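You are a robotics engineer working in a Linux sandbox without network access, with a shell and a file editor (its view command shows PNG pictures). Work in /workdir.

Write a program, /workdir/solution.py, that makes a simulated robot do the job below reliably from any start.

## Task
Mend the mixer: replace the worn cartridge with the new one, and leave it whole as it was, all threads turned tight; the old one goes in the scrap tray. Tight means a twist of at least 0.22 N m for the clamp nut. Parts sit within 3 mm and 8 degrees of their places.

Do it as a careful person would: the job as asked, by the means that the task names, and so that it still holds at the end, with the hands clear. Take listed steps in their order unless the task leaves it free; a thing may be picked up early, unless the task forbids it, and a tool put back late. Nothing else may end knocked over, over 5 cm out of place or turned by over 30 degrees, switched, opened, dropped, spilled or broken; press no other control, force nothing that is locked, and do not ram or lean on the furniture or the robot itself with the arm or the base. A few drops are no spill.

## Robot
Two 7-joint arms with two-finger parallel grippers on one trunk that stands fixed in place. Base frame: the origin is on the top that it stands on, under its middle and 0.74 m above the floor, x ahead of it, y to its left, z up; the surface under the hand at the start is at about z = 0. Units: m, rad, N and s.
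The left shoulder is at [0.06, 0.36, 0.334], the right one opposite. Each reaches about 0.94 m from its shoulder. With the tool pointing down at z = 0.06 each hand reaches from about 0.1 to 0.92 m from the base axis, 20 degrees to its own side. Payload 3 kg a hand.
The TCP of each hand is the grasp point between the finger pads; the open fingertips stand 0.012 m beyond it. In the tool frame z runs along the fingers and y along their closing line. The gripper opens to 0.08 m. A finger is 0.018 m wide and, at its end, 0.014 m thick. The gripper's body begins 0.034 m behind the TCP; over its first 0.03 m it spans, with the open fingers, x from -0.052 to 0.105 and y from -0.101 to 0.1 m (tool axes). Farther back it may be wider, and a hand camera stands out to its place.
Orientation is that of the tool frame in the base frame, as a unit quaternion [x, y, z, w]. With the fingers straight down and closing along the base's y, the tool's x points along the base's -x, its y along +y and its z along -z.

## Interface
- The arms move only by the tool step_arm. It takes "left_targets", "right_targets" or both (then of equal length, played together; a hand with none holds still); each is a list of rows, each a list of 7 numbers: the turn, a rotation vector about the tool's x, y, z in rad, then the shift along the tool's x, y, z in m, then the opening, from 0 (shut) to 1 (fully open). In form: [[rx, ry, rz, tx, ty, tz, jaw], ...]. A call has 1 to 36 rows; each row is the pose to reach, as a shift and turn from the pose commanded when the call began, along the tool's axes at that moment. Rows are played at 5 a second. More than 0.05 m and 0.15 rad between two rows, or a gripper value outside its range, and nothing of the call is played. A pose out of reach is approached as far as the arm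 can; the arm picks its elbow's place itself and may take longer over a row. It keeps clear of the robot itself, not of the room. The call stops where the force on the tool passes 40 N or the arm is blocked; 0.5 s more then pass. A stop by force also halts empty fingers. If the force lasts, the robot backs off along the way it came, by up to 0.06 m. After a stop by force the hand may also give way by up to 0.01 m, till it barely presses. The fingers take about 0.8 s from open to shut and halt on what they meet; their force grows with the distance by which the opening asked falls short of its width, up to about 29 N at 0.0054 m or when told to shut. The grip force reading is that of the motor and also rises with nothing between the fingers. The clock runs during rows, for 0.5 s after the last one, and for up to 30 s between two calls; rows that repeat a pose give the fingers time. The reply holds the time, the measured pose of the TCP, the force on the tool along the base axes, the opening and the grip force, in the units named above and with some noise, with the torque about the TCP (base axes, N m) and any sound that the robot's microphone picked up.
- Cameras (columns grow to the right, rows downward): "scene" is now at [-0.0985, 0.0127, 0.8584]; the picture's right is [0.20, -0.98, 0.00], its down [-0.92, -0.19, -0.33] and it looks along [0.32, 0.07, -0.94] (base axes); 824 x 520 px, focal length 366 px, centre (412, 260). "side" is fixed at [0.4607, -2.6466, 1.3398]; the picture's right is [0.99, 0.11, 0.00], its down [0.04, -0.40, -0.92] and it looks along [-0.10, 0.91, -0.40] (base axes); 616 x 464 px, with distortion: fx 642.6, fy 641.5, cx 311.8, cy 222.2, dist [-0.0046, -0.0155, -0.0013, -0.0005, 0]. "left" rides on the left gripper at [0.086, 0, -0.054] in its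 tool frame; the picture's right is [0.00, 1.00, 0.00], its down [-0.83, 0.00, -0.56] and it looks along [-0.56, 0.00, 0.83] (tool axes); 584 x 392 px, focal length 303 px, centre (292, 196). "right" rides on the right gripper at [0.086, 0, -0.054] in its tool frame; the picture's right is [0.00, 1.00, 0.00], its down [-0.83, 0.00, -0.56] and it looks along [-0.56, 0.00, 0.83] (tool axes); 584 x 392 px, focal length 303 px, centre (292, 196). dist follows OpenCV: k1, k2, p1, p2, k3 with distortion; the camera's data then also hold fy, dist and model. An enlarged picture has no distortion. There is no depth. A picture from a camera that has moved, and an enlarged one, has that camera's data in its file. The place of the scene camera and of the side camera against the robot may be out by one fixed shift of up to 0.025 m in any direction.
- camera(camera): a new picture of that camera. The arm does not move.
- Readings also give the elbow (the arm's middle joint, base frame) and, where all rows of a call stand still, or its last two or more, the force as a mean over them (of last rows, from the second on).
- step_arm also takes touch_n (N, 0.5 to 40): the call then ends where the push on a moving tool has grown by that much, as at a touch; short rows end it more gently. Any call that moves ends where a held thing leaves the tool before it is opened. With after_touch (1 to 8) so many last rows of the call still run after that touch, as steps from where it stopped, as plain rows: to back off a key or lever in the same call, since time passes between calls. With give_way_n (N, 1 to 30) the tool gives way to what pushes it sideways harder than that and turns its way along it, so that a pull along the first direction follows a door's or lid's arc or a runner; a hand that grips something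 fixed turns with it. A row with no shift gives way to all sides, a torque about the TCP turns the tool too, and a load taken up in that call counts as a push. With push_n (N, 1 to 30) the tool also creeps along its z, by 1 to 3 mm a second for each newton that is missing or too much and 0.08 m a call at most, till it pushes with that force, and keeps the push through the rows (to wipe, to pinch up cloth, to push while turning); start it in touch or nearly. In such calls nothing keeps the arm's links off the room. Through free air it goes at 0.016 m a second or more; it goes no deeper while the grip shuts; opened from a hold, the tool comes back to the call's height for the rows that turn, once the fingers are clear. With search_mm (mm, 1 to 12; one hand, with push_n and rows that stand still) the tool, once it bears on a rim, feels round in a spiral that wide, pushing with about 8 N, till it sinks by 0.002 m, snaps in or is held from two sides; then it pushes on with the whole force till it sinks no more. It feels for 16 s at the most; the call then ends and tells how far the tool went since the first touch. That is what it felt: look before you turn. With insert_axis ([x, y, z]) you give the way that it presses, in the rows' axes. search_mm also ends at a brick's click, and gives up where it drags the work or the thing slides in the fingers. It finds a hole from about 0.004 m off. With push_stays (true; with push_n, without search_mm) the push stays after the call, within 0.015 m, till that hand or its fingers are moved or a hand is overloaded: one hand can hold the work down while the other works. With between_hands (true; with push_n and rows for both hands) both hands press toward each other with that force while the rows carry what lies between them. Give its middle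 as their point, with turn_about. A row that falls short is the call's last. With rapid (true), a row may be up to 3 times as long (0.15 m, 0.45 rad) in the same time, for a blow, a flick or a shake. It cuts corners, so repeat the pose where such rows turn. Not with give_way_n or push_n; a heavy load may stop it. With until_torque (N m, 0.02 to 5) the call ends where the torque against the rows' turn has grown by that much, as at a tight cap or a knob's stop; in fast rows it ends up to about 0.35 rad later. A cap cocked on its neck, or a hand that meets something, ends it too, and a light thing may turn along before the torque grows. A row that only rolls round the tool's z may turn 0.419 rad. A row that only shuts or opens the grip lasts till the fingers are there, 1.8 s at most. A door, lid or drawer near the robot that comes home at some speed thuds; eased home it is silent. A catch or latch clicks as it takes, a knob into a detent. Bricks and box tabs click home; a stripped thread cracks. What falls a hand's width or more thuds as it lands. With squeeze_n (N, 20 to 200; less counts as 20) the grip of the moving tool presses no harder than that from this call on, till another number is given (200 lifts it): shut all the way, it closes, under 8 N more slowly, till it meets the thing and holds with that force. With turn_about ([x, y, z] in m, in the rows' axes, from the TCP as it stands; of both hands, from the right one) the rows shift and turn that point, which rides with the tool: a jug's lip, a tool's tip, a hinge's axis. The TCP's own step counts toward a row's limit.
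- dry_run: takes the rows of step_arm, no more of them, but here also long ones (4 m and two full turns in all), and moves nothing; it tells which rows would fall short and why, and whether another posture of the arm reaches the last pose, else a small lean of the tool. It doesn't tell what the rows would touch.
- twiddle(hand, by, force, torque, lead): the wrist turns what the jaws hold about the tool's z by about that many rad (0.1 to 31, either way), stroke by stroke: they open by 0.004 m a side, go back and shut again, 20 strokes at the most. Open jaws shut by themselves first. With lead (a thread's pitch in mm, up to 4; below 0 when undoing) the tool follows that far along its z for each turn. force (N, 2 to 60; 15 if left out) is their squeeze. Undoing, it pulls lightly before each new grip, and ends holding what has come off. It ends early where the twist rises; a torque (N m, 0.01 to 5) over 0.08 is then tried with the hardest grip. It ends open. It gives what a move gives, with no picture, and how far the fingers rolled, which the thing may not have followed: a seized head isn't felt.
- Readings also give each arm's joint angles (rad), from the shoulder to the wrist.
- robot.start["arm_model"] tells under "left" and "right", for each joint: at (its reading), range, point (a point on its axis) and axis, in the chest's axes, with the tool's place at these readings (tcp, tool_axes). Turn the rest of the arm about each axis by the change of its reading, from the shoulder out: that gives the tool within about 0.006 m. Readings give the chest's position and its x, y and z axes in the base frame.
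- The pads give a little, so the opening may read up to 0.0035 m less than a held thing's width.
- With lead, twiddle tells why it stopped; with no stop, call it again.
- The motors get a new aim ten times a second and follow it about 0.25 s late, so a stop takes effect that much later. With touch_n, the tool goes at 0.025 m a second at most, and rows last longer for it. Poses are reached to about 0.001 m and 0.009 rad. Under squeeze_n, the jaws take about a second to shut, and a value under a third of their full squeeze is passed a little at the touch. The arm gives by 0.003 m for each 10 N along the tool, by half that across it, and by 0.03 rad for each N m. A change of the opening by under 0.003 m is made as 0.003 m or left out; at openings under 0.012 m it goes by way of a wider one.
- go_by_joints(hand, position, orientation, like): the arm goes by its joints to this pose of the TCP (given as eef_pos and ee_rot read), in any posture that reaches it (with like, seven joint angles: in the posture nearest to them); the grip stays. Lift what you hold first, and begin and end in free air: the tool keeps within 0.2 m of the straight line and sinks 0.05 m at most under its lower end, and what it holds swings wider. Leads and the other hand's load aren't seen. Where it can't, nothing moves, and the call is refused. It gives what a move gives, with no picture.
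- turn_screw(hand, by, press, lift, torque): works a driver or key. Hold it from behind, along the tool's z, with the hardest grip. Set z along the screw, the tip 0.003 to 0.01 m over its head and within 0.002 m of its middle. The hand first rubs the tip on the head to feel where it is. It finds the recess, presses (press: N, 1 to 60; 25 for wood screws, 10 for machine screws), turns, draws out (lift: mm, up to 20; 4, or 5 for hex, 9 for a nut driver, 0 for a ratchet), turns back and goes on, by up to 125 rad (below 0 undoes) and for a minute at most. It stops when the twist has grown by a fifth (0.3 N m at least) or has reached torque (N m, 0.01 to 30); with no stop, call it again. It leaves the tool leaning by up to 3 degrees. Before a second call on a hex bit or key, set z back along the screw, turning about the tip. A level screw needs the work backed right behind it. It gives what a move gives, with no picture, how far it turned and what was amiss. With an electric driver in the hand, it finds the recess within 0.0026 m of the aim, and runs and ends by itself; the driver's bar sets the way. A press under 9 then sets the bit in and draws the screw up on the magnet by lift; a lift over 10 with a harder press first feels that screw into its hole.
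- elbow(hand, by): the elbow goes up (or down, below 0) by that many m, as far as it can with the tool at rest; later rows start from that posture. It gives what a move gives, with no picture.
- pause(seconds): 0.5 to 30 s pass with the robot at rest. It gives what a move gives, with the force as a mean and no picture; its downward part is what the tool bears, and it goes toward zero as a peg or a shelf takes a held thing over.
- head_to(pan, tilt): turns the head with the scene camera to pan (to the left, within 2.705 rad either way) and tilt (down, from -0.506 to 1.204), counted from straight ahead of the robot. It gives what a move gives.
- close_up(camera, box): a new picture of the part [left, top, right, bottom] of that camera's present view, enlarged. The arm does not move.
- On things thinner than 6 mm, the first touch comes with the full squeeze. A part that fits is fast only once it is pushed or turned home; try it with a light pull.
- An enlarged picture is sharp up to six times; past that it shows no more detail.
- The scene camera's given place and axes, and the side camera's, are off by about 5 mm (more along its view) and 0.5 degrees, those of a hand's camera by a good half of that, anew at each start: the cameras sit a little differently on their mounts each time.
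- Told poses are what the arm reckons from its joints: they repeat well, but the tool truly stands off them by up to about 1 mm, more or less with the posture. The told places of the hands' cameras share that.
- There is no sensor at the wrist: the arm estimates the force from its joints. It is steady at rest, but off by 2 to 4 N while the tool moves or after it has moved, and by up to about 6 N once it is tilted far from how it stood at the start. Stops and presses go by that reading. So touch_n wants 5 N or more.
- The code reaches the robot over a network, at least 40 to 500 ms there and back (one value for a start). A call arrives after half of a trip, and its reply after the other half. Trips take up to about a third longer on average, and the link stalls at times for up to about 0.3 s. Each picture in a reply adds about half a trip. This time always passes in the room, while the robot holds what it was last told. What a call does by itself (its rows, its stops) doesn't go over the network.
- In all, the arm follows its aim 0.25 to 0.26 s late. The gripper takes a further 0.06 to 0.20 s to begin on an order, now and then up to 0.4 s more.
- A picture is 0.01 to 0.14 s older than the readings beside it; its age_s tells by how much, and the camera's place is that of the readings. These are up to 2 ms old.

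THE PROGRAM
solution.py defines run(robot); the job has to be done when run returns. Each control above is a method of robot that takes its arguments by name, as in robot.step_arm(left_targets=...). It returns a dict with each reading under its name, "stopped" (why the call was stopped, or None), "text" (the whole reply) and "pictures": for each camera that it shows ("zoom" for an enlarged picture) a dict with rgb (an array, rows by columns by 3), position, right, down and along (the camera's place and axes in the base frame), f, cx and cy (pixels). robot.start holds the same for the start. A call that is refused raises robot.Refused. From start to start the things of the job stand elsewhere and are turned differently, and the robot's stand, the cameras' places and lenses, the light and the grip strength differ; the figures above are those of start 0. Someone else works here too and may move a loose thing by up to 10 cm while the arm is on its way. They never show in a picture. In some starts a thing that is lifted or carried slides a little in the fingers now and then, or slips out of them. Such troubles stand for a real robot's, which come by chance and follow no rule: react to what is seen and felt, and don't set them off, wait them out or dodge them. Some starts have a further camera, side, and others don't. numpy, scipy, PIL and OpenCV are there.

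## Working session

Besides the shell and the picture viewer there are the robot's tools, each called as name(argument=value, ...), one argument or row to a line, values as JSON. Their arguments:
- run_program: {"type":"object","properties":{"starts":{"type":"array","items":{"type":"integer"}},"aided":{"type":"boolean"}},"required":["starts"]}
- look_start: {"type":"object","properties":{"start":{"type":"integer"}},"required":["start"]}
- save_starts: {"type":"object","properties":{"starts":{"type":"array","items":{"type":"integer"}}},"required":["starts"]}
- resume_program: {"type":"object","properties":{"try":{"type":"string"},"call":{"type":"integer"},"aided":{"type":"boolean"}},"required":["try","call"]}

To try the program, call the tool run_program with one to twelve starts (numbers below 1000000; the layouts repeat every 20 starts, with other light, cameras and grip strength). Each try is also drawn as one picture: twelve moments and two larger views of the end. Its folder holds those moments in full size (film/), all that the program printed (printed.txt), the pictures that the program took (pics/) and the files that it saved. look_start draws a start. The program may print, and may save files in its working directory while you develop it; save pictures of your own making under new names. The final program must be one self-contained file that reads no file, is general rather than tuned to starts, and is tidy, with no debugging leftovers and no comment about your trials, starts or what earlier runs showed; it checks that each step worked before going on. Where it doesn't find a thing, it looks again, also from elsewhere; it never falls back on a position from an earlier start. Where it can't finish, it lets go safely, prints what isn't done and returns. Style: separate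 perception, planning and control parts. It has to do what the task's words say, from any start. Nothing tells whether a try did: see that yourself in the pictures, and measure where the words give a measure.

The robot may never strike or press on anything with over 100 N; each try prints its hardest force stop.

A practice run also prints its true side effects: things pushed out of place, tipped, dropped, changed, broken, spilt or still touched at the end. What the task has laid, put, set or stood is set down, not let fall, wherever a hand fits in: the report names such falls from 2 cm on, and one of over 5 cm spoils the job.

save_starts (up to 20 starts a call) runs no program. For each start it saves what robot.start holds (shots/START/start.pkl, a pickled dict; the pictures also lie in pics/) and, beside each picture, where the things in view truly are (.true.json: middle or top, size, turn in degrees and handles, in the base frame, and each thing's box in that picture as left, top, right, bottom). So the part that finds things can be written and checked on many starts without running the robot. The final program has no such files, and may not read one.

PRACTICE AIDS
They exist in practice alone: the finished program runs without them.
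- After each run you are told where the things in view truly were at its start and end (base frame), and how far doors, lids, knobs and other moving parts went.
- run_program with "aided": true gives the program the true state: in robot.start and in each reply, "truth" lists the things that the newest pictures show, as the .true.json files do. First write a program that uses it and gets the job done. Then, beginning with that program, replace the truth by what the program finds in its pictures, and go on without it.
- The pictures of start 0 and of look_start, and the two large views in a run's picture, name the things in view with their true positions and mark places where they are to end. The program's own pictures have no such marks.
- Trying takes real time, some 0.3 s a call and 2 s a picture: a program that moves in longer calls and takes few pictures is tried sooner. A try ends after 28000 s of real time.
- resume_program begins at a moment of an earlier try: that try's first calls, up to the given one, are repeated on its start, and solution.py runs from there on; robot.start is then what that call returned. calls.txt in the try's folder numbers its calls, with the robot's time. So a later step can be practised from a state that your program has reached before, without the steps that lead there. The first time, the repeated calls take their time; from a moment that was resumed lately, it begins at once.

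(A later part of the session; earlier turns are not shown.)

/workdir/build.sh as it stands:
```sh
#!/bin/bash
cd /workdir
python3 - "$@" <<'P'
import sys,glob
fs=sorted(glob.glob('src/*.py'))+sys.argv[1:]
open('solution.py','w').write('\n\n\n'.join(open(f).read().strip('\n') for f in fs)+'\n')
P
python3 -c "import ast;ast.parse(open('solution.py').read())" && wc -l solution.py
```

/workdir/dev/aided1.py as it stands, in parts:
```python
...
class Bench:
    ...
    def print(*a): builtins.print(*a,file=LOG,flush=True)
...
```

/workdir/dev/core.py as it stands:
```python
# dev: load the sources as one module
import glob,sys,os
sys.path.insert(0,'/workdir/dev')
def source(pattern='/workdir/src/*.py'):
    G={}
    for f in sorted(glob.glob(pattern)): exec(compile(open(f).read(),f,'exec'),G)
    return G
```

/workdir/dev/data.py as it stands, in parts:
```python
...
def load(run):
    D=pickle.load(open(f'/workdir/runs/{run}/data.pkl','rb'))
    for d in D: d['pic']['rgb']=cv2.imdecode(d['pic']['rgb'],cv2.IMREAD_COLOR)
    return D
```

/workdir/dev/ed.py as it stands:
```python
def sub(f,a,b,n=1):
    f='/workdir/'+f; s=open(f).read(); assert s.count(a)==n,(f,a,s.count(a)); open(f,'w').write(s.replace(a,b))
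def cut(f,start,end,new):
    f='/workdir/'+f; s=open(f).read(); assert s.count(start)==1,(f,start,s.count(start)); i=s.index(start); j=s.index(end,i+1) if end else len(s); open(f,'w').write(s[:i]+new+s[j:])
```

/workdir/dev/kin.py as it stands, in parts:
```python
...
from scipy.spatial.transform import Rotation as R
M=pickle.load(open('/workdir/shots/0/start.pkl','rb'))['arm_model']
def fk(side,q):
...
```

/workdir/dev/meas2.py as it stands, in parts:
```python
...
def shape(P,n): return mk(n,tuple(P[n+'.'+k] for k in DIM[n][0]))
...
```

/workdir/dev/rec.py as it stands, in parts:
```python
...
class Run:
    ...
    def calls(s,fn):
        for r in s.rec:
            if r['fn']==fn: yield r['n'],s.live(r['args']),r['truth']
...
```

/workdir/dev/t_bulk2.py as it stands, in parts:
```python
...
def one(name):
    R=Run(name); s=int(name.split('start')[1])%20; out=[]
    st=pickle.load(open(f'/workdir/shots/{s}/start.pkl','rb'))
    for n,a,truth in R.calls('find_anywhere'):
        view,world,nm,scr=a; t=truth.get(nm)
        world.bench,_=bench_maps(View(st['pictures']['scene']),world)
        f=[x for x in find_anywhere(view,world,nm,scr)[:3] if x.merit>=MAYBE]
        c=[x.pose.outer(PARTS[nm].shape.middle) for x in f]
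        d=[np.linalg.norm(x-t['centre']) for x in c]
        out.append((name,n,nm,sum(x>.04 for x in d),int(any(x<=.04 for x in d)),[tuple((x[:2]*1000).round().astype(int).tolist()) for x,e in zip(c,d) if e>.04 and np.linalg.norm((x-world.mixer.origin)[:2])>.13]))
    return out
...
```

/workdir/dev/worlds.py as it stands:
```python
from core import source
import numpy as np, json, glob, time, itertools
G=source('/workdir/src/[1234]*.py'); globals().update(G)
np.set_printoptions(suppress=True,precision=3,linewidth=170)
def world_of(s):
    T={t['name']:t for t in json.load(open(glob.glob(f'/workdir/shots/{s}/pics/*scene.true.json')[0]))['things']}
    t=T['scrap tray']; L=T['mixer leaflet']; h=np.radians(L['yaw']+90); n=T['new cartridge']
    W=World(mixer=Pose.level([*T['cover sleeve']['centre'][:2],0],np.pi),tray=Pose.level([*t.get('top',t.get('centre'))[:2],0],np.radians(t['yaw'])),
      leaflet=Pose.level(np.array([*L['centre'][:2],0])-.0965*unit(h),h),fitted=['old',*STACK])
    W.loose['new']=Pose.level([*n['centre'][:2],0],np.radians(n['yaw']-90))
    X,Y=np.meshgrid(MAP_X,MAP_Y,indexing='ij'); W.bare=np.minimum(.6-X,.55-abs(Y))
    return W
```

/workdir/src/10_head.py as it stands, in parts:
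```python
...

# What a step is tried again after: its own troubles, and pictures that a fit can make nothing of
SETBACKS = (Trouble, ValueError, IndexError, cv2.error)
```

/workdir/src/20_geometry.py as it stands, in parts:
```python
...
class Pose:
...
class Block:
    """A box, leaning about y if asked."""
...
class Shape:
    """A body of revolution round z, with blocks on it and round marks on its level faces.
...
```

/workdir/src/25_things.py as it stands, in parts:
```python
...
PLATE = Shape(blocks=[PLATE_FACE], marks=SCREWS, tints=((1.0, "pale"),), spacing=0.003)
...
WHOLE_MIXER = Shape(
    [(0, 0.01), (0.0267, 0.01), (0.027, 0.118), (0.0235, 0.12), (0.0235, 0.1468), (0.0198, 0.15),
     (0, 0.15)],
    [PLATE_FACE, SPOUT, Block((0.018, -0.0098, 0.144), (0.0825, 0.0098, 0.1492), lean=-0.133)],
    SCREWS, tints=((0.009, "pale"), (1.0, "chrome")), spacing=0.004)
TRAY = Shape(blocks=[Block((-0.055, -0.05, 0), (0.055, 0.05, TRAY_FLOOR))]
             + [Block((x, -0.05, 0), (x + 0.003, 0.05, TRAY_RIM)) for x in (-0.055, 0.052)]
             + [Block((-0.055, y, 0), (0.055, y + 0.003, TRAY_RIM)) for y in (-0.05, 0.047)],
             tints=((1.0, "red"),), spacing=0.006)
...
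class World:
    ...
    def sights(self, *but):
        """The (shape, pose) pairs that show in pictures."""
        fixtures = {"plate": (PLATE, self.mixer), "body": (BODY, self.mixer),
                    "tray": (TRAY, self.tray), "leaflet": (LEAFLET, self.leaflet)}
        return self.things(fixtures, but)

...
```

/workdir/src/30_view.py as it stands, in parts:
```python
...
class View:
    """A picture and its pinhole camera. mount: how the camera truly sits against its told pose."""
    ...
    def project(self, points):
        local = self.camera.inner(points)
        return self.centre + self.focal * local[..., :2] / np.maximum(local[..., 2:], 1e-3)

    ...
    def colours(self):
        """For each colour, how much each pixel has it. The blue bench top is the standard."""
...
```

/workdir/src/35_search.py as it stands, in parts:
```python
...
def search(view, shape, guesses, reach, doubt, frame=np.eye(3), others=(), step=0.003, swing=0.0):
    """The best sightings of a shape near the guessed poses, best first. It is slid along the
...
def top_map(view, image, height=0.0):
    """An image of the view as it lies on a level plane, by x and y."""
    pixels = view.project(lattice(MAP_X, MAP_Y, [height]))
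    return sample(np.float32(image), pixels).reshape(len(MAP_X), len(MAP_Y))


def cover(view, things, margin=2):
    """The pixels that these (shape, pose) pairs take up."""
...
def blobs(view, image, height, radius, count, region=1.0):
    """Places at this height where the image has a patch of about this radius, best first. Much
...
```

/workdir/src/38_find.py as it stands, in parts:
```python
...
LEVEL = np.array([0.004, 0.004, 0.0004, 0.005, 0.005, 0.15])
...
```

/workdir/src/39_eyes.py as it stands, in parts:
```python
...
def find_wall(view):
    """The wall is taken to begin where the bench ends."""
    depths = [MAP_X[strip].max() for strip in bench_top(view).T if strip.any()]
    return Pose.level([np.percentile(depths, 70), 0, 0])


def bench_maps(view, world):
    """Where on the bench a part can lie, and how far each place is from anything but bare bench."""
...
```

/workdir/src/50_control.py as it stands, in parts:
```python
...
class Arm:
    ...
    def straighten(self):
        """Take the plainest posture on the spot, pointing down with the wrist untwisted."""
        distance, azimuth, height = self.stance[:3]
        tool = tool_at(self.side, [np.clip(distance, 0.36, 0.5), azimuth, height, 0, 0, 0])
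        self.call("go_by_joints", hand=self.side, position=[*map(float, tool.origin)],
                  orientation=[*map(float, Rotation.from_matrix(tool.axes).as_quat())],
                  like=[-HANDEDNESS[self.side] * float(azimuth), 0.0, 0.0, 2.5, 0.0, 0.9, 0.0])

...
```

run_program(
  starts=[102,107,121,115],
  aided=true,
)

```text
start 102: the program ran to its end; ended at 95 s after 55 calls; force stops 0; side effects: none; picture: runs/052_start102/film.png
truly, at the start (base frame, m): new cartridge middle [0.385, 0.057, 0.036], turned 131.0 degrees; cover sleeve middle [0.282, 0.1, 0.104], turned -90.0 degrees; mixer lever middle [0.252, 0.1, 0.139], turned -90.0 degrees; scrap tray top [0.156, -0.042, 0.004], turned -124.0 degrees; mixer leaflet middle [0.589, 0.048, 0.133], turned -88.0 degrees
truly, at the end (base frame, m): new cartridge middle [0.385, 0.057, 0.036], turned 131.0 degrees; cover sleeve middle [0.282, 0.1, 0.104], turned -90.0 degrees; mixer lever middle [0.252, 0.1, 0.139], turned -90.0 degrees; scrap tray top [0.156, -0.042, 0.004], turned -124.0 degrees; mixer leaflet middle [0.589, 0.048, 0.133], turned -88.0 degrees; scrap tray middle [0.156, -0.042, 0.014], turned -124.0 degrees
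The mixer is whole again, and the worn cartridge is in the scrap tray.
cpu 11 calls 55

start 107: the program ran to its end; ended at 120 s after 56 calls; force stops 0; side effects: none; picture: runs/052_start107/film.png
truly, at the start (base frame, m): new cartridge middle [0.217, 0.182, 0.036], turned -145.0 degrees; cover sleeve middle [0.182, 0.0, 0.104], turned -90.0 degrees; mixer lever middle [0.152, 0.0, 0.139], turned -90.0 degrees; scrap tray top [0.159, -0.24, 0.004], turned -98.0 degrees; mixer leaflet middle [0.505, 0.009, 0.133], turned -84.0 degrees
truly, at the end (base frame, m): new cartridge middle [0.217, 0.182, 0.036], turned -145.0 degrees; cover sleeve middle [0.182, 0.0, 0.104], turned -90.0 degrees; mixer lever middle [0.152, 0.0, 0.139], turned -90.0 degrees; scrap tray top [0.159, -0.24, 0.004], turned -98.0 degrees; mixer leaflet middle [0.505, 0.009, 0.133], turned -84.0 degrees; scrap tray middle [0.159, -0.24, 0.014], turned -98.0 degrees
The mixer is whole again, and the worn cartridge is in the scrap tray.
cpu 10 calls 56

start 121: the program ran to its end; ended at 118 s after 65 calls; force stops 0; side effects: none; picture: runs/052_start121/film.png
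truly, at the start (base frame, m): new cartridge middle [0.174, -0.03, 0.036], turned -22.0 degrees; cover sleeve middle [0.182, 0.1, 0.104], turned -90.0 degrees; mixer lever middle [0.152, 0.1, 0.139], turned -90.0 degrees; scrap tray top [0.101, -0.131, 0.004], turned -89.0 degrees; mixer leaflet middle [0.406, 0.104, 0.133], turned -101.0 degrees
truly, at the end (base frame, m): new cartridge middle [0.174, -0.03, 0.036], turned -22.0 degrees; cover sleeve middle [0.182, 0.1, 0.104], turned -90.0 degrees; mixer lever middle [0.152, 0.1, 0.139], turned -90.0 degrees; scrap tray top [0.101, -0.131, 0.004], turned -89.0 degrees; scrap tray middle [0.101, -0.131, 0.014], turned -89.0 degrees; mixer leaflet middle [0.406, 0.104, 0.133], turned -101.0 degrees
The mixer is whole again, and the worn cartridge is in the scrap tray.
cpu 14 calls 65

start 115: the program ran to its end; ended at 140 s after 84 calls; force stops 0; side effects: none; picture: runs/052_start115/film.png
truly, at the start (base frame, m): new cartridge middle [0.312, 0.018, 0.036], turned -175.0 degrees; cover sleeve middle [0.232, 0.15, 0.104], turned -90.0 degrees; mixer lever middle [0.202, 0.15, 0.139], turned -90.0 degrees; scrap tray top [0.128, -0.104, 0.004], turned -72.0 degrees; mixer leaflet middle [0.579, 0.202, 0.133], turned -94.0 degrees
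truly, at the end (base frame, m): new cartridge middle [0.312, 0.018, 0.036], turned -175.0 degrees; cover sleeve middle [0.232, 0.15, 0.104], turned -90.0 degrees; mixer lever middle [0.202, 0.15, 0.139], turned -90.0 degrees; scrap tray top [0.128, -0.104, 0.004], turned -72.0 degrees; scrap tray middle [0.128, -0.104, 0.014], turned -72.0 degrees; mixer leaflet middle [0.579, 0.202, 0.133], turned -94.0 degrees
The mixer is whole again, and the worn cartridge is in the scrap tray.
cpu 22 calls 84
```

```bash
cd /workdir && W=165 ./lg '052_*' 'find_mixer|find_tray|calibrate|!!|= inspect|find_anywhere'
```

```text
## 052_start102
 14 19.9 find_mixer m0.69(0.69,0.90,0.89) [283.6 97.2 1.9] [0.282, 0.1, 0.104]
 28 49.2 = calibrate [1.2 1.2 5.5] [ 2.9 -1.1 -1.1] mixer [282.2 100.3 0. ] 179.9 at[282.2 100.3 88. ] tilt 0 ERR[0.2 0.3 0. ] (true tilt 0)
 36 66.6 = find_tray none None true None
 39 69.5 = find_tray none None true None
 42 74.4 = find_tray none None true None
 45 78.4 = find_tray m0.01(0.12,0.00,0.32) None true None
 48 81.7 = find_tray m0.63(0.63,0.97,0.95) [155.5 -41.8 -0.1] true None
 49 81.7 = find_anywhere new m0.55 [387. 37. 0.] t0 | m0.09 [277. 93. 108.] t1 TRUE [0.385, 0.057, 0.036] 0
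 55 94.5 = inspect m0.71 at[383.4 55.7 0.1] tilt 0 ERR[-0.4 -0.3 0.1] dh 0.7 (true tilt 0)
## 052_start107
 14 23.4 find_mixer m0.69(0.69,0.98,0.85) [183.8 2.1 0.9] [0.182, 0.0, 0.104]
 32 67.3 = calibrate [-2.2 2.2 3.2] [3. 1.9 1.7] mixer [182.6 -0.1 0. ] 179.9 at[182.6 -0.1 88. ] tilt 0 ERR[ 0.6 -0.1 0. ] (true tilt 0)
 40 87.2 = find_tray m0.02(0.21,0.01,0.33) None true None
 43 91.9 = find_tray none None true [0.159, -0.24, 0.004]
 46 96.2 = find_tray none None true None
 49 102.9 = find_tray m0.36(0.78,0.68,0.24) [ 159.8 -240.1 0. ] true None
 50 102.9 = find_anywhere new m0.60 [230. 199. 0.] t1 | m0.10 [184. -9. 104.] t0 TRUE [0.217, 0.182, 0.036] 0
 56 118.7 = inspect m0.73 at[218.2 180.6 -0.4] tilt 0 ERR[ 0.3 -0.2 -0.4] dh 0.0 (true tilt 0)
## 052_start115
 15 20.3 find_mixer m0.50(0.70,0.90,0.40) [233.8 149.3 -3.7] [0.232, 0.15, 0.104]
 29 49.6 = calibrate [ 0.8 0.2 -1.8] [-1.9 -1.2 -1.3] mixer [231.9 149.7 0. ] -179.9 at[231.9 149.7 88. ] tilt 0 ERR[-0.1 -0.3 0. ] (true tilt 0)
 37 67.8 = find_tray none None true None
 40 70.9 = find_tray none None true [0.128, -0.104, 0.004]
 43 74.8 = find_tray none None true None
 46 77.8 = find_tray none None true None
 49 80.9 = find_tray m0.55(0.64,0.94,0.51) [ 128.1 -105. -0. ] true None
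 50 80.9 = find_anywhere new m0.10 [224. 152. 100.] t1 TRUE [0.312, 0.018, 0.036] 0
 55 90.5 = find_anywhere new m0.10 [224. 152. 104.] t1 TRUE [0.312, 0.018, 0.036] 0
 55 90.5 = find_anywhere new m0.15 [222. 151. 104.] t1 TRUE [0.312, 0.018, 0.036] 0
 59 103.0 = find_anywhere new m0.00 [232. 149. 68.] t0 TRUE [0.312, 0.018, 0.036] 0
 62 106.5 = find_anywhere new m0.00 [232. 149. 68.] t0 TRUE [0.312, 0.018, 0.036] 0
 65 111.1 = find_anywhere new m0.17 [231. 156. 116.] t0 TRUE [0.312, 0.018, 0.036] 0
 72 121.8 = find_anywhere new m0.06 [234. 150. 144.] t42 TRUE [0.312, 0.018, 0.036] 0
 75 125.3 = find_anywhere new m0.08 [238. 148. 88.] t1 TRUE [0.312, 0.018, 0.036] 0
 78 129.7 = find_anywhere new m0.58 [311. 16. 0.] t0 | m0.11 [228. 143. 88.] t1 TRUE [0.312, 0.018, 0.036] 0
 84 139.8 = inspect m0.68 at[311.5 15.7 -0.1] tilt 0 ERR[-0.7 -0.8 -0.1] dh 0.3 (true tilt 0)
## 052_start121
 14 20.3 find_mixer m0.48(0.73,0.99,0.35) [179.8 101.9 1.8] [0.182, 0.1, 0.104]
 28 50.7 = calibrate [0.9 1.4 4. ] [ 4.4 0.5 -0.1] mixer [182.4 99.8 0. ] 179.8 at[182.4 99.8 88. ] tilt 0 ERR[ 0.4 -0.2 0. ] (true tilt 0)
 36 68.9 = find_tray m0.04(0.21,0.05,1.00) None true None
 39 74.0 = find_tray none None true [0.101, -0.131, 0.004]
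 42 77.5 = find_tray none None true None
 45 79.7 = find_tray none None true None
 48 83.0 = find_tray m0.61(0.61,0.92,0.61) [ 101.5 -131.8 -0. ] true None
 49 83.0 = find_anywhere new m0.19 [178. 104. 112.] t1 TRUE [0.174, -0.03, 0.036] 0
 54 93.1 = find_anywhere new m0.56 [188. -35. 0.] t0 | m0.17 [178. 104. 112.] t1 TRUE [0.174, -0.03, 0.036] 0
 65 117.2 = inspect m0.68 at[175.3 -29.1 -0.3] tilt 0 ERR[ 0.7 -0.5 -0.3] dh 0.1 (true tilt 0)
```

```bash
cd /workdir && grep -m1 "find_anywhere new" runs/051_start115/log.txt runs/049_start115/log.txt runs/040_start95/log.txt | cut -c1-200; cd dev; cat > t_tmp.py <<'E'
from rec import *
import cv2
R=Run('052_start115'); ims=[]
for n,a,truth in list(R.calls('find_anywhere'))[:3]:
    view,world,nm,scr=a; t=truth[nm]; im=view.rgb.copy()
    known=[th for th in scr+world.solids if th[0] not in (TRAY,PLATE)]
    c=cover(view,known); im[c]=(0.6*im[c]+0.4*np.array([0,255,0])).astype(np.uint8)
    p=view.project(np.array(t['centre'])); cv2.circle(im,tuple(np.int32(p)),22,(255,255,0),1); ims.append(im)
    print(n,world.leaflet.origin*1000,np.degrees(world.leaflet.heading),world.wall.origin*1000)
cv2.imwrite('/workdir/m.png',np.hstack(ims[:2])[...,::-1])
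E
python3 t_tmp.py
```

```text
runs/051_start115/log.txt:  23   41.9  = find_anywhere new m0.59 [312.  16.   0.] t0 | m0.13 [225. 157. 108.] t1 TRUE [0.312, 0.018, 0.036] 0
runs/049_start115/log.txt:  23   42.0  = find_anywhere new m0.59 [312.  16.   0.] t0 | m0.14 [223. 155. 112.] t1 TRUE [0.312, 0.018, 0.036] 0
runs/040_start95/log.txt:  22   48.1  = find_anywhere new m0.12 [238. 143. 100.] t1 TRUE [0.312, 0.018, 0.036] 0
50 [482.  201.9   0.6] -4.141071278084504 [712.   0.   0.]
55 [482.  201.9   0.6] -4.141706375784648 [712.   0.   0.]
55 [482.  201.9   0.6] -4.141706375784648 [712.   0.   0.]
```

View /workdir/m.png

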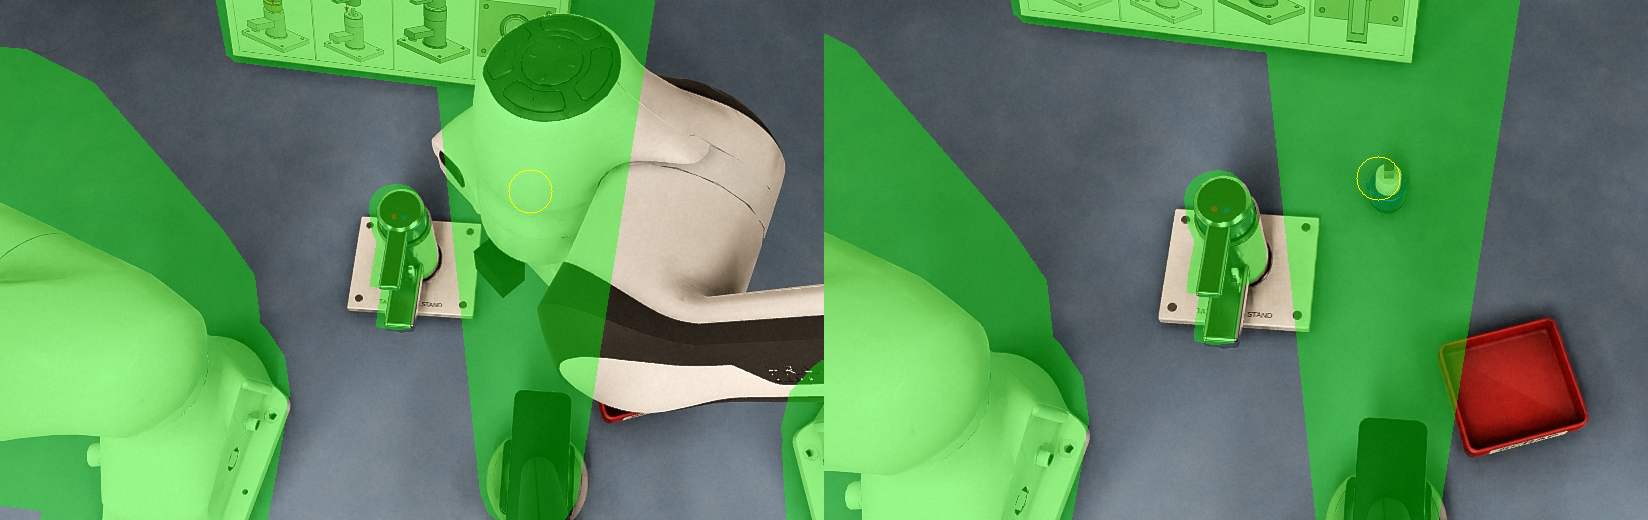

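```bash
cd /workdir/dev; cat > t_tmp.py <<'E'
from worlds import *
import pickle
st=pickle.load(open('/workdir/shots/0/start.pkl','rb'))
v=View(st['pictures']['side']); im=cv2.resize(v.rgb,None,fx=2,fy=2,interpolation=cv2.INTER_CUBIC)
for z in np.arange(0,.95,.1):
    p=v.project(np.array([0,0,z]))*2; cv2.circle(im,tuple(np.int32(p)),3,(255,0,0),-1); cv2.putText(im,f'{z:.1f}',tuple(np.int32(p)+[8,4]),0,.45,(255,255,0),1)
p=np.int32(v.project(np.array([0,0,.45]))*2); im=im[max(0,p[1]-300):p[1]+260,max(0,p[0]-250):p[0]+300]
v=View(st['pictures']['scene']); b=v.rgb.copy()
for z in np.arange(0,.65,.1):
    q=v.project(np.array([0,0,z])); cv2.circle(b,tuple(np.int32(q)),3,(255,0,0),-1); cv2.putText(b,f'{z:.1f}',tuple(np.int32(q)+[8,4]),0,.4,(255,255,0),1)
h=max(im.shape[0],b.shape[0]); pad=lambda a:np.pad(a,((0,h-a.shape[0]),(0,0),(0,0)))
cv2.imwrite('/workdir/m.png',np.hstack([pad(im),pad(b)])[...,::-1])
for s in [*range(20),*range(80,100)]:
    print(np.array(pickle.load(open(f'/workdir/shots/{s}/start.pkl','rb'))['pictures']['scene']['position']),end='')
E
python3 t_tmp.py; grep -n "MAST\|TRUNK\|solids" ../src/*.py
```

```text
[-0.099  0.013  0.858][-0.092 -0.006  0.862][-0.087  0.015  0.866][-0.089 -0.001  0.864][-0.088  0.001  0.865][-0.087  0.001  0.865][-0.096 -0.009  0.859][-0.081 -0.002  0.871][-0.08   0.007  0.871][-0.099 -0.018  0.859][-0.084  0.019  0.869][-0.093  0.012  0.862][-0.093  0.007  0.862][-0.077  0.009  0.874][-0.09   0.02   0.865][-0.08   0.011  0.872][-0.094 -0.013  0.861][-0.094 -0.009  0.861][-0.093 -0.002  0.861][-0.089 -0.017  0.865][-0.098 -0.047  0.869][-0.101  0.014  0.857][-0.096  0.016  0.86 ][-0.08  -0.024  0.874][-0.089 -0.009  0.864][-0.091 -0.009  0.863][-0.091 -0.015  0.864][-0.102 -0.022  0.858][-0.095  0.02   0.862][-0.094 -0.01   0.861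][-0.084  0.016  0.869][-0.091  0.009  0.863][-0.086  0.018  0.868][-0.088  0.019  0.867][-0.088  0.011  0.866][-0.081 -0.008  0.871][-0.096 -0.021  0.861][-0.091  0.012  0.863][-0.094 -0.004  0.861][-0.091 -0.008  0.863]../src/25_things.py:86:MAST = Shape([(0, 0), (0.05, 0), (0.05, 0.9), (0, 0.9)], spacing=0.02)
../src/25_things.py:90:TRUNK = [(MAST, Pose.level([0, 0, 0]))] + [(ARM_COLUMN, Pose.level(at)) for at in SHOULDERS.values()]
../src/25_things.py:137:    def solids(self):
../src/25_things.py:139:        return TRUNK + [thing for thing in ((LEAFLET_BULK, self.leaflet), (WALL, self.wall))
../src/25_things.py:160:        return (self.things(fixtures, but) + self.solids
../src/38_find.py:118:    known = [thing for thing in others + world.solids if thing[0] not in backdrops]
../src/39_eyes.py:87:    free = distance_from(world.solids, lattice(MAP_X, MAP_Y, [0.005])).reshape(bench.shape) > 0
../src/40_reach.py:133:    return [thing for thing in obstacles if thing[0] not in (MAST, ARM_COLUMN)]
../src/45_plan.py:223:             + 0.2 * ramp(distance_from(TRUNK, SPOT_GRID), 0.15, 0.05))
```

View /workdir/m.png

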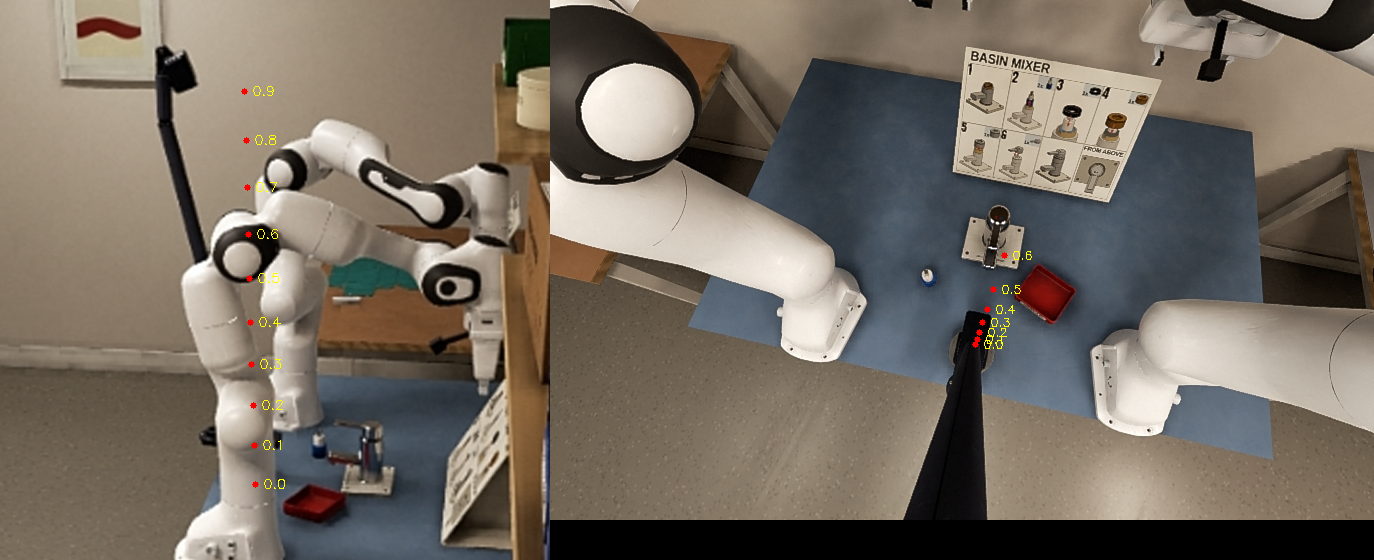

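```bash
cd /workdir/dev; cat > t_tmp.py <<'E'
from ed import *
sub('src/25_things.py','''MAST = Shape([(0, 0), (0.05, 0), (0.05, 0.9), (0, 0.9)], spacing=0.02)
''','''MAST = Shape([(0, 0), (0.05, 0), (0.05, 0.3), (0, 0.3)],
             [Block((-0.125, -0.035, 0.27), (-0.055, 0.035, 0.87), lean=-0.24)], spacing=0.02)
''')
E
python3 t_tmp.py; cat > t_tmp.py <<'E'
from worlds import *
import pickle
ims=[]
for s in [*range(20),*range(80,100)]:
    st=pickle.load(open(f'/workdir/shots/{s}/start.pkl','rb'))
    v=View(st['pictures']['scene']); W=world_of(s); true=W.loose.pop('new'); W.wall=find_wall(v)
    seen=search(v,WHOLE_MIXER,[W.mixer],.04,LEVEL*[2,2,25,1,1,1],step=.008,swing=.1)[0].pose
    v=View(st['pictures']['scene'],Pose((W.mixer.origin-seen.origin)@v.told.axes,np.eye(3)))
    W.bench,W.bare=bench_maps(v,W)
    known=[t for t in W.sights('new')+W.solids if t[0] not in (TRAY,PLATE)]
    c=cover(v,known); sp=blobs(v,v.colours['blue'],.015,.0175,6,W.bench*top_map(v,~c,.015))
    print(s,[round(1000*np.linalg.norm(p-true.origin)) for p in sp],end=' | ')
    if s in (2,4,8,15,83,84):
        im=v.rgb.copy(); im[c]=(0.7*im[c]+0.3*np.array([0,255,0])).astype(np.uint8)
        cv2.circle(im,tuple(np.int32(v.project(true.origin))),14,(255,255,0),1); ims.append(im[60:460,160:660])
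cv2.imwrite('/workdir/m.png',np.vstack([np.hstack(ims[:3]),np.hstack(ims[3:])])[...,::-1])
E
python3 t_tmp.py
```

```text
0 [9] | 1 [10] | 2 [13] | 3 [13] | 4 [] | 5 [11] | 6 [9] | 7 [11] | 8 [9] | 9 [14] | 10 [15] | 11 [13] | 12 [9] | 13 [11] | 14 [11] | 15 [13] | 16 [16] | 17 [9] | 18 [12] | 19 [13] | 80 [13] | 81 [10] | 82 [13] | 83 [11] | 84 [] | 85 [19] | 86 [9] | 87 [11] | 88 [8] | 89 [11] | 90 [15] | 91 [13] | 92 [12] | 93 [14] | 94 [11] | 95 [12] | 96 [17] | 97 [9] | 98 [12] | 99 [13] | 
```

View /workdir/m.png

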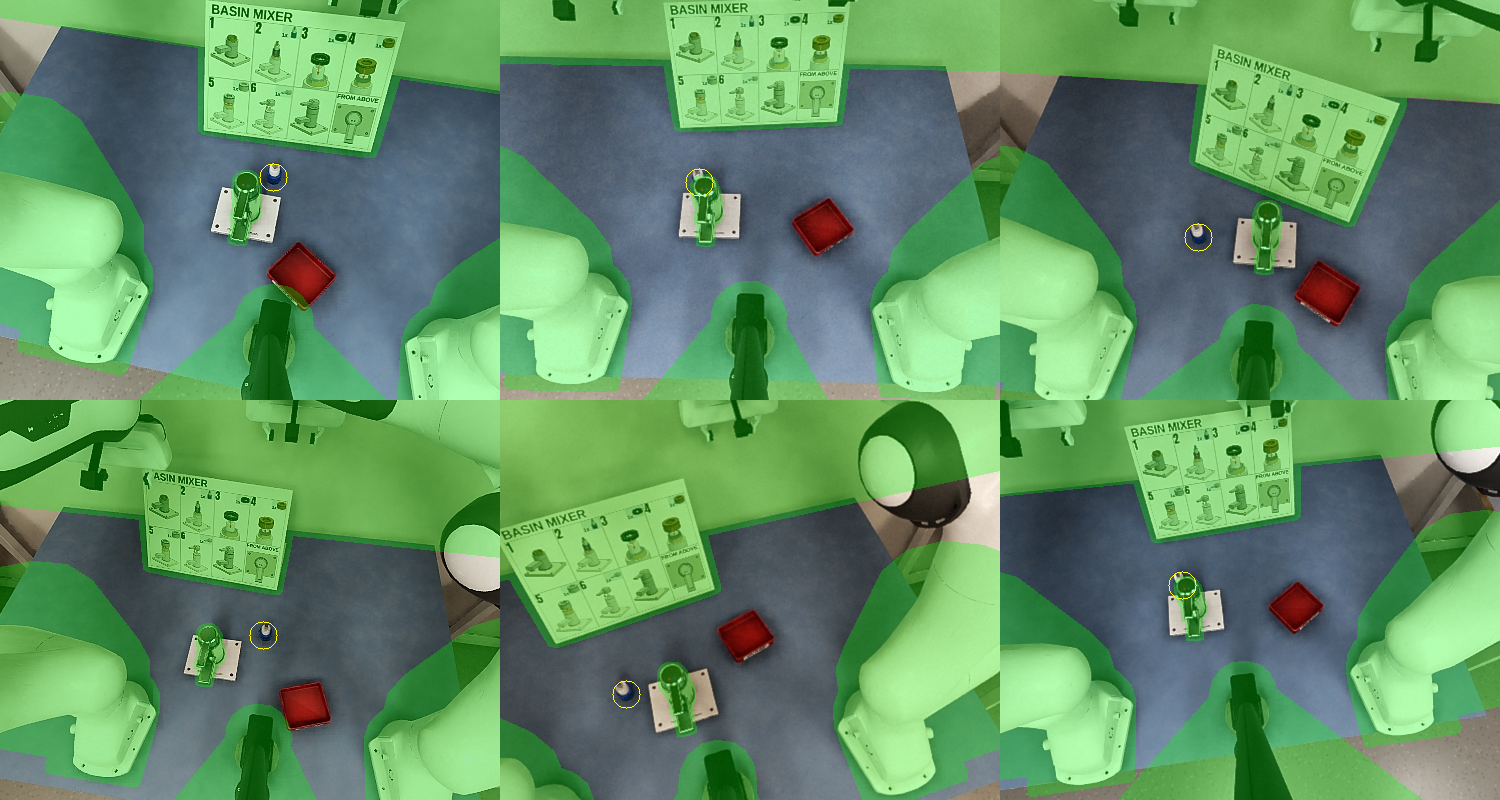

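```bash
cd /workdir; cat dev/p_drop.py; rm -rf runs/049_*/pics; ./build.sh dev/trace.py dev/p_drop.py
```

```text
_rng=np.random.default_rng(); _drops={}; _atravel=Arm.travel; _jtravel=Job.travel
DROPS=dict(lever=1,sleeve=1,nut=1,ring=1,old=1,new=2)
def _travel(self,move,back=0.0):
    name=self.load
    if name and not _S.get('rescuing') and _drops.get(name,0)<DROPS[name] and _rng.random()<.5:
        def cutshort(arm,poses,opening=None):
            Arm.travel=_atravel
            k=int(_rng.integers(1,max(2,min(len(poses),20)))); rows=arm.rows((poses+poses[-1:]*3)[:k+2])
            for row in rows[arm.side+'_targets'][k-1:]: row[6]=1.0
            arm.call('step_arm',**rows); arm.set_opening(0.0); _drops[name]=_drops.get(name,0)+1
            log('DROPPED',name,arm.tool.origin*1000); raise Slipped('(dropped for practice)')
        Arm.travel=cutshort
    try: return _jtravel(self,move,back)
    finally: Arm.travel=_atravel
Job.travel=_travel
TRIES=8
2565 solution.py
```

run_program(
  starts=[21,35,38,47,59,64],
  aided=true,
)

```text
start 21: the program ran to its end; ended at 1522 s after 728 calls; force stops 1, the hardest at 40 N; side effects: none; picture: runs/053_start21/film.png
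truly, at the start (base frame, m): new cartridge middle [0.174, -0.03, 0.036], turned -22.0 degrees; cover sleeve middle [0.182, 0.1, 0.104], turned -90.0 degrees; mixer lever middle [0.152, 0.1, 0.139], turned -90.0 degrees; scrap tray top [0.101, -0.131, 0.004], turned -89.0 degrees; mixer leaflet middle [0.406, 0.104, 0.133], turned -101.0 degrees
truly, at the end (base frame, m): cover sleeve middle [0.182, 0.1, 0.104], turned 117.0 degrees; mixer lever middle [0.152, 0.1, 0.139], turned -90.0 degrees; worn cartridge middle [0.101, -0.129, 0.021], turned 89.0 degrees; scrap tray top [0.101, -0.131, 0.004], turned -89.0 degrees
trying again: (dropped for practice)
trying again: (dropped for practice)
trying again: the left hand was stopped: stopped in row 16 (left hand): the force on the tool passed its limit at 40 N (the readings are from after the stop); the commanded pose is now the measured one
trying again: (dropped for practice)
trying again: (dropped for practice)
trying again: a part slipped out of the right hand
trying again: (dropped for practice)
The mixer is whole again, and the worn cartridge is in the scrap tray.
cpu 148 calls 728

start 35: the program ran to its end; ended at 1213 s after 515 calls; force stops 0; side effects: none; picture: runs/053_start35/film.png
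truly, at the start (base frame, m): new cartridge middle [0.312, 0.018, 0.036], turned -175.0 degrees; cover sleeve middle [0.232, 0.15, 0.104], turned -90.0 degrees; mixer lever middle [0.202, 0.15, 0.139], turned -90.0 degrees; scrap tray top [0.128, -0.104, 0.004], turned -72.0 degrees; mixer leaflet middle [0.579, 0.202, 0.133], turned -94.0 degrees
truly, at the end (base frame, m): new cartridge middle [0.231, 0.15, 0.104], turned -90.0 degrees; cover sleeve middle [0.232, 0.15, 0.104], turned 162.0 degrees; mixer lever middle [0.202, 0.15, 0.139], turned -90.0 degrees; worn cartridge middle [0.126, -0.105, 0.04], turned -95.0 degrees; scrap tray top [0.128, -0.104, 0.004], turned -72.0 degrees; mixer leaflet middle [0.579, 0.202, 0.133], turned -94.0 degrees
trying again: (dropped for practice)
trying again: (dropped for practice)
trying again: (dropped for practice)
The mixer is whole again, and the worn cartridge is in the scrap tray.
cpu 69 calls 515

start 38: the program ran to its end; ended at 1443 s after 667 calls; force stops 0; side effects: mx nut was dropped, not set down; mx new was dropped, not set down; mx lever was dropped, not set down; picture: runs/053_start38/film.png
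truly, at the start (base frame, m): new cartridge middle [0.107, 0.105, 0.036], turned 60.0 degrees; cover sleeve middle [0.282, 0.1, 0.104], turned -90.0 degrees; mixer lever middle [0.252, 0.1, 0.139], turned -90.0 degrees; scrap tray top [0.28, -0.114, 0.004], turned -110.0 degrees; mixer leaflet middle [0.52, 0.159, 0.133], turned -78.0 degrees; scrap tray middle [0.28, -0.114, 0.014], turned -110.0 degrees
truly, at the end (base frame, m): new cartridge middle [0.28, 0.1, 0.104], turned -89.0 degrees; cover sleeve middle [0.282, 0.1, 0.104], turned -131.0 degrees; mixer lever middle [0.252, 0.1, 0.139], turned -90.0 degrees; worn cartridge middle [0.238, -0.218, 0.04], turned -125.0 degrees; scrap tray top [0.239, -0.22, 0.004], turned -160.0 degrees; mixer leaflet middle [0.52, 0.159, 0.133], turned -78.0 degrees
trying again: (dropped for practice)
trying again: (dropped for practice)
trying again: a part slipped out of the right hand
trying again: (dropped for practice)
trying again: (dropped for practice)
trying again: (dropped for practice)
trying again: a part slipped out of the right hand
The mixer is whole again, and the worn cartridge is in the scrap tray.
cpu 96 calls 667

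start 47: the program ran to its end; ended at 1024 s after 519 calls; force stops 0; side effects: mx new was dropped, not set down; mx lever was dropped, not set down; picture: runs/053_start47/film.png
truly, at the start (base frame, m): new cartridge middle [0.217, 0.182, 0.036], turned -145.0 degrees; cover sleeve middle [0.182, 0.0, 0.104], turned -90.0 degrees; mixer lever middle [0.152, 0.0, 0.139], turned -90.0 degrees; scrap tray top [0.159, -0.24, 0.004], turned -98.0 degrees; mixer leaflet middle [0.505, 0.009, 0.133], turned -84.0 degrees
truly, at the end (base frame, m): new cartridge middle [0.181, 0.0, 0.104], turned -90.0 degrees; cover sleeve middle [0.182, 0.0, 0.104], turned -96.0 degrees; mixer lever middle [0.152, 0.0, 0.139], turned -89.0 degrees; worn cartridge middle [0.148, -0.254, 0.04], turned -167.0 degrees; scrap tray top [0.159, -0.24, 0.004], turned -98.0 degrees
trying again: (dropped for practice)
trying again: (dropped for practice)
trying again: (dropped for practice)
trying again: (dropped for practice)
trying again: (dropped for practice)
The mixer is whole again, and the worn cartridge is in the scrap tray.
cpu 73 calls 519

start 59: the program ran to its end; ended at 2228 s after 950 calls; force stops 0; side effects: none; picture: runs/053_start59/film.png
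truly, at the start (base frame, m): new cartridge middle [0.156, -0.129, 0.036], turned -11.0 degrees; cover sleeve middle [0.282, 0.0, 0.104], turned -90.0 degrees; mixer lever middle [0.252, 0.0, 0.139], turned -90.0 degrees; scrap tray top [0.336, -0.219, 0.004], turned -77.0 degrees; mixer leaflet middle [0.559, 0.023, 0.133], turned -77.0 degrees; scrap tray middle [0.336, -0.219, 0.014], turned -77.0 degrees
truly, at the end (base frame, m): cover sleeve middle [0.282, 0.0, 0.104], turned -143.0 degrees; mixer lever middle [0.252, 0.0, 0.139], turned -90.0 degrees; worn cartridge middle [0.335, -0.221, 0.02], turned -74.0 degrees; scrap tray top [0.336, -0.219, 0.004], turned -77.0 degrees
trying again: (dropped for practice)
trying again: (dropped for practice)
trying again: (dropped for practice)
trying again: a part slipped out of the right hand
trying again: (dropped for practice)
trying again: (dropped for practice)
trying again: (dropped for practice)
trying again: there is no getting hold of the pressure ring
The mixer is whole again, and the worn cartridge is in the scrap tray.
cpu 191 calls 950

start 64: the program ran to its end; ended at 902 s after 426 calls; force stops 0; side effects: none; picture: runs/053_start64/film.png
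truly, at the start (base frame, m): new cartridge middle [0.364, 0.132, 0.036], turned -63.0 degrees; cover sleeve middle [0.282, 0.1, 0.104], turned -90.0 degrees; mixer lever middle [0.252, 0.1, 0.139], turned -90.0 degrees; scrap tray top [0.25, -0.165, 0.004], turned -56.0 degrees; mixer leaflet middle [0.639, -0.005, 0.133], turned -86.0 degrees
truly, at the end (base frame, m): new cartridge middle [0.281, 0.1, 0.104], turned -90.0 degrees; cover sleeve middle [0.282, 0.1, 0.104], turned -86.0 degrees; mixer lever middle [0.252, 0.1, 0.139], turned -90.0 degrees; worn cartridge middle [0.251, -0.165, 0.04], turned -78.0 degrees; scrap tray top [0.25, -0.165, 0.004], turned -56.0 degrees
trying again: (dropped for practice)
trying again: (dropped for practice)
The mixer is whole again, and the worn cartridge is in the scrap tray.
cpu 39 calls 426
```

```bash
cd /workdir; n=$(grep -n "passed its limit" runs/053_start21/log.txt | head -1 | cut -d: -f1); sed -n "$((n-16)),$((n+8))p" runs/053_start21/log.txt | sed 's/  */ /g' | cut -c1-230; echo; n=$(grep -n "no getting hold" runs/053_start59/log.txt | head -1 | cut -d: -f1); sed -n "$((n-150)),$((n+30))p" runs/053_start59/log.txt | grep -E "DROPPED|> (pick_up|draw_out|make_room|put_on|recover)|= inspect|!!|find_again|check_hold" | sed 's/  */ /g' | cut -c1-150
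```

```text
 200 462.3 > unwind
 202 466.4 . go_by_joints [177.8 -19.6 329.8] [0.7, -2.2, 0.6] q 1.21 -0.58 0.03
 204 469.9 = go right [174.6 -30.1 130.2] twist,pitch,roll [26. -0. 0.] q 1.06 -0.15 0.20
 205 469.9 = examine new 1 m0.68 at[175. -28.7 0.1] tilt 0 ERR[ 0.5 -0.1 0.1] dh 0.3 (true tilt 0)
 205 469.9 = turn_to_tab lead 5.4 at[175. -28.7 0.1] tilt 0 ERR[ 0.5 -0.1 0.1] dh 0.3 (true tilt 0)
 207 474.9 = go right [174.4 -30.3 130.3] twist,pitch,roll [-64. -0. 0.] q 1.22 -0.15 0.02
 208 474.9 = examine new 2 m0.65 at[174.6 -28.6 -0.1] tilt 0 ERR[ 0.1 0. -0.1] dh 0.3 (true tilt 0)
 208 474.9 = turn_to_tab lead 20.7 at[174.6 -28.6 -0.1] tilt 0 ERR[ 0.1 0. -0.1] dh 0.3 (true tilt 0)
 208 474.9 = inspect m0.65 at[174.7 -28.6 -0.1] tilt 0 ERR[ 0.1 0. -0.1] dh 0.3 (true tilt 0)
 208 474.9 !! go no hand gets there
 208 474.9 > make_room old
 208 474.9 > draw_out old
 214 493.3 > unwind
 216 498.0 . go_by_joints [290.1 61.1 330.1] [-0.8, 1.3, 0.1] q 0.89 -0.52 0.02
 218 502.3 = go left [258.7 62. 49.2] twist,pitch,roll [56. 23. 0.] q 0.74 0.05 0.08
 221 508.3 . step_arm {'touch_n': 7.0} TOUCH [261.6 61.8 48.9] [0.1, 1.8, 0.9] q 0.81 0.24 0.09
 222 512.2 . step_arm {'touch_n': 20.0} stopped in row 16 (left hand): the force on the tool passed its limit at 40 N (the readings are from after the [261.4 104.6 49. ] [-1.4, 1.0, -0.2] q 0.76 0.19 0.07
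 222 512.2 !! draw_out the left hand was stopped: stopped in row 16 (left hand): the force on the tool passed its limit at 40 N (the readings are from after the stop); the commanded pose is now the measured one
 222 512.2 > recover
 224 515.2 > scrap
 224 515.2 > inspect old [277.7 137.6 15.8]
 230 531.2 = go right [277.7 137.6 130.2] twist,pitch,roll [-1. -0. 0.] q 0.96 0.31 0.19
 231 531.2 = examine old 1 m0.17 at[319.9 140.8 29. ] tilt 109 ERR~[13.6 9.9 -2. ] (true tilt 90)
 231 531.2 = inspect m0.17 at[319.9 140.8 29. ] tilt 109 ERR~[13.6 9.9 -2. ] (true tilt 90)
 233 535.7 = go right [277.7 137.6 240. ] twist,pitch,roll [-1. -0. 0.] q 0.93 0.10 0.23

 374 851.7 = inspect m0.66 at[290.5 153.6 0.1] tilt 0 ERR[-0.9 0.1 0.1] dh -0.0 (true tilt 0)
 377 859.0 = find_again new m0.63(0.63,0.95,1.00) at[290.5 154. 0.3] tilt 0 ERR[-0.9 0.5 0.3] dh 0.3 (true tilt 0)
 385 873.4 = check_hold new [-0.3 0.3 49.2] lean 0.5 o 0.0231 at[291.1 154.1 80.1] tilt 0 ERR[-0.3 0.6 0.1] dh 0.3 (true tilt 0)
 388 878.4 DROPPED new [281.8 1. 164.5]
 388 878.4 !! go (dropped for practice)
 388 878.4 > recover
 390 881.6 > pick_up new
 399 897.9 = inspect m0.61 at[291.1 67.8 12.6] tilt 16 ERR~[-0.6 0.6 -0.6] (true tilt 16)
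 402 905.5 = find_again new m0.55(0.61,0.68,1.00) at[290.8 67.7 12.7] tilt 16 ERR~[-0.8 0.5 -0.4] (true tilt 16)
 410 920.0 = check_hold new [-0.7 -0.1 48.7] lean -0.0 o 0.0235 at[290.4 88.5 82.4] tilt 16 ERR~[-0.2 0.3 -0.7] (true tilt 16)
 413 923.3 = check_hold new [-0.8 -0.1 48.9] lean -0.1 o 0.0235 at[282.4 0.4 115.7] tilt 0 ERR[-0.1 0.4 -0.3] dh 0.2 (true tilt 0)
 420 935.5 > pick_up ring
 420 935.5 !! go no hand gets there
 420 935.5 > make_room ring
 420 935.5 > draw_out ring
 435 974.1 = inspect m0.07 at[ 261.2 -179.4 18.5] tilt 90 ERR~[-19.6 -22.4 0.5] (true tilt 90)
 453 1018.2 = inspect m0.51 at[ 285.8 -151.7 18.3] tilt 90 ERR~[0.8 0.7 0.2] (true tilt 90)
 453 1018.2 !! go no hand gets there
 453 1018.2 > make_room ring
 453 1018.2 > draw_out ring
 468 1057.4 = inspect m0.02 at[ 242.9 -166.7 18.5] tilt 90 ERR~[-33.1 -15.8 -0.5] (true tilt 90)
 482 1092.2 = inspect m0.52 at[ 285.7 -153.6 18.4] tilt 90 ERR~[ 0.7 0.7 -0.6] (true tilt 90)
 482 1092.2 !! go no hand gets there
 482 1092.2 > make_room ring
 482 1092.2 > draw_out ring
 497 1132.2 = inspect m0.02 at[ 242.9 -165.8 18.5] tilt 90 ERR~[-32.6 -9.5 -0.5] (true tilt 90)
 511 1166.5 = inspect m0.53 at[ 285.5 -153.6 18.4] tilt 90 ERR~[ 0.6 0.7 -0.6] (true tilt 90)
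 511 1166.5 !! go no hand gets there
 511 1166.5 > make_room ring
 511 1166.5 > draw_out ring
 526 1206.3 = inspect m0.03 at[ 242.5 -167.6 18.5] tilt 90 ERR~[-33.3 -16.3 -0.5] (true tilt 90)
 540 1241.2 = inspect m0.54 at[ 285.7 -154.2 18.4] tilt 90 ERR~[ 0.7 0.2 -0.6] (true tilt 90)
 540 1241.2 !! go no hand gets there
 540 1241.2 > make_room ring
 540 1241.2 > draw_out ring
 555 1281.8 = inspect m0.02 at[ 243.3 -165.6 18.5] tilt 90 ERR~[-32.2 -11.3 -0.5] (true tilt 90)
 577 1340.0 = inspect m0.40 at[ 275.7 -152. 18.6] tilt 90 ERR~[ 0.6 -0.3 -0.4] (true tilt 90)
 577 1340.0 !! go no hand gets there
 577 1340.0 > make_room ring
 577 1340.0 > draw_out ring
 596 1393.2 = inspect m0.02 at[ 239.9 -168.2 20.8] tilt 108 ERR~[-35.3 -13.6 0.3] (true tilt 90)
 618 1448.5 = inspect m0.52 at[ 285.8 -153.8 18.3] tilt 90 ERR~[ 0.8 0.5 -0.6] (true tilt 90)
 618 1448.5 !! go no hand gets there
 618 1448.5 > make_room ring
 618 1448.5 > draw_out ring
 626 1471.5 !! pick_up there is no getting hold of the pressure ring
 626 1471.5 > recover
 628 1474.8 > pick_up ring
 635 1491.8 = inspect m0.02 at[ 244.4 -164. 18.5] tilt 90 ERR~[-32.7 -19.1 -0.5] (true tilt 90)
 648 1523.2 = inspect m0.44 at[ 276. -146.5 18.1] tilt 90 ERR~[-0.1 1.1 -0.9] (true tilt 90)
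 648 1523.2 !! go no hand gets there
 648 1523.2 > make_room ring
 648 1523.2 > draw_out ring
 663 1563.1 = inspect m0.02 at[ 246.4 -175. 18.5] tilt 90 ERR~[-32.4 -27.8 0.5] (true tilt 90)
```

```bash
cd /workdir; ./build.sh; python3 dev/lint.py; grep -n "^# " solution.py | grep -v "====" ; python3 -m pyflakes solution.py 2>&1 | head; md5sum solution.py; rm -rf old/src_final1; cp -r src old/src_final1; rm -rf runs/05[0-3]_*/pics
```

```text
2456 solution.py
unused: ['run']
attrs never read: []
undefined: set()
long lines: [(1936, 107)]
['                print(f"trying again: {trouble}")', '            print(f"Stopped: {trouble}. Not done:", "; ".join(what for what, _ in steps[index:]))', '    print("The mixer is whole again, and the worn cartridge is in the scrap tray.")']
40:# What a step is tried again after: its own troubles, and pictures that a fit can make nothing of
45:# Geometry: poses and the shapes of the things
346:# What stands in the hands' way, where that is more than what the pictures show of it
361:# The hand, in the tool frame
369:# The forearm, from the wrist's hinge: x toward the elbow, y along the hinge
446:# Perception: pictures, and fitting a shape's edges to them
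763:# How far a thing's shift and turn may be from a guess: standing level, and lying anyhow
904:# Perception: the cameras, and what they tell about the bench
1065:# Planning: reach, clearance and routes
1266:# Planning: where to look from, how to take a part, and where to set it down
1545:# Control: one arm's moves, grips and touches
1702:# Skills: looking, taking, carrying and setting down
2175:# The job
python3.13: No module named pyflakes
3d45c5bcdc0a08a3c94ac81622508ca3  solution.py
```

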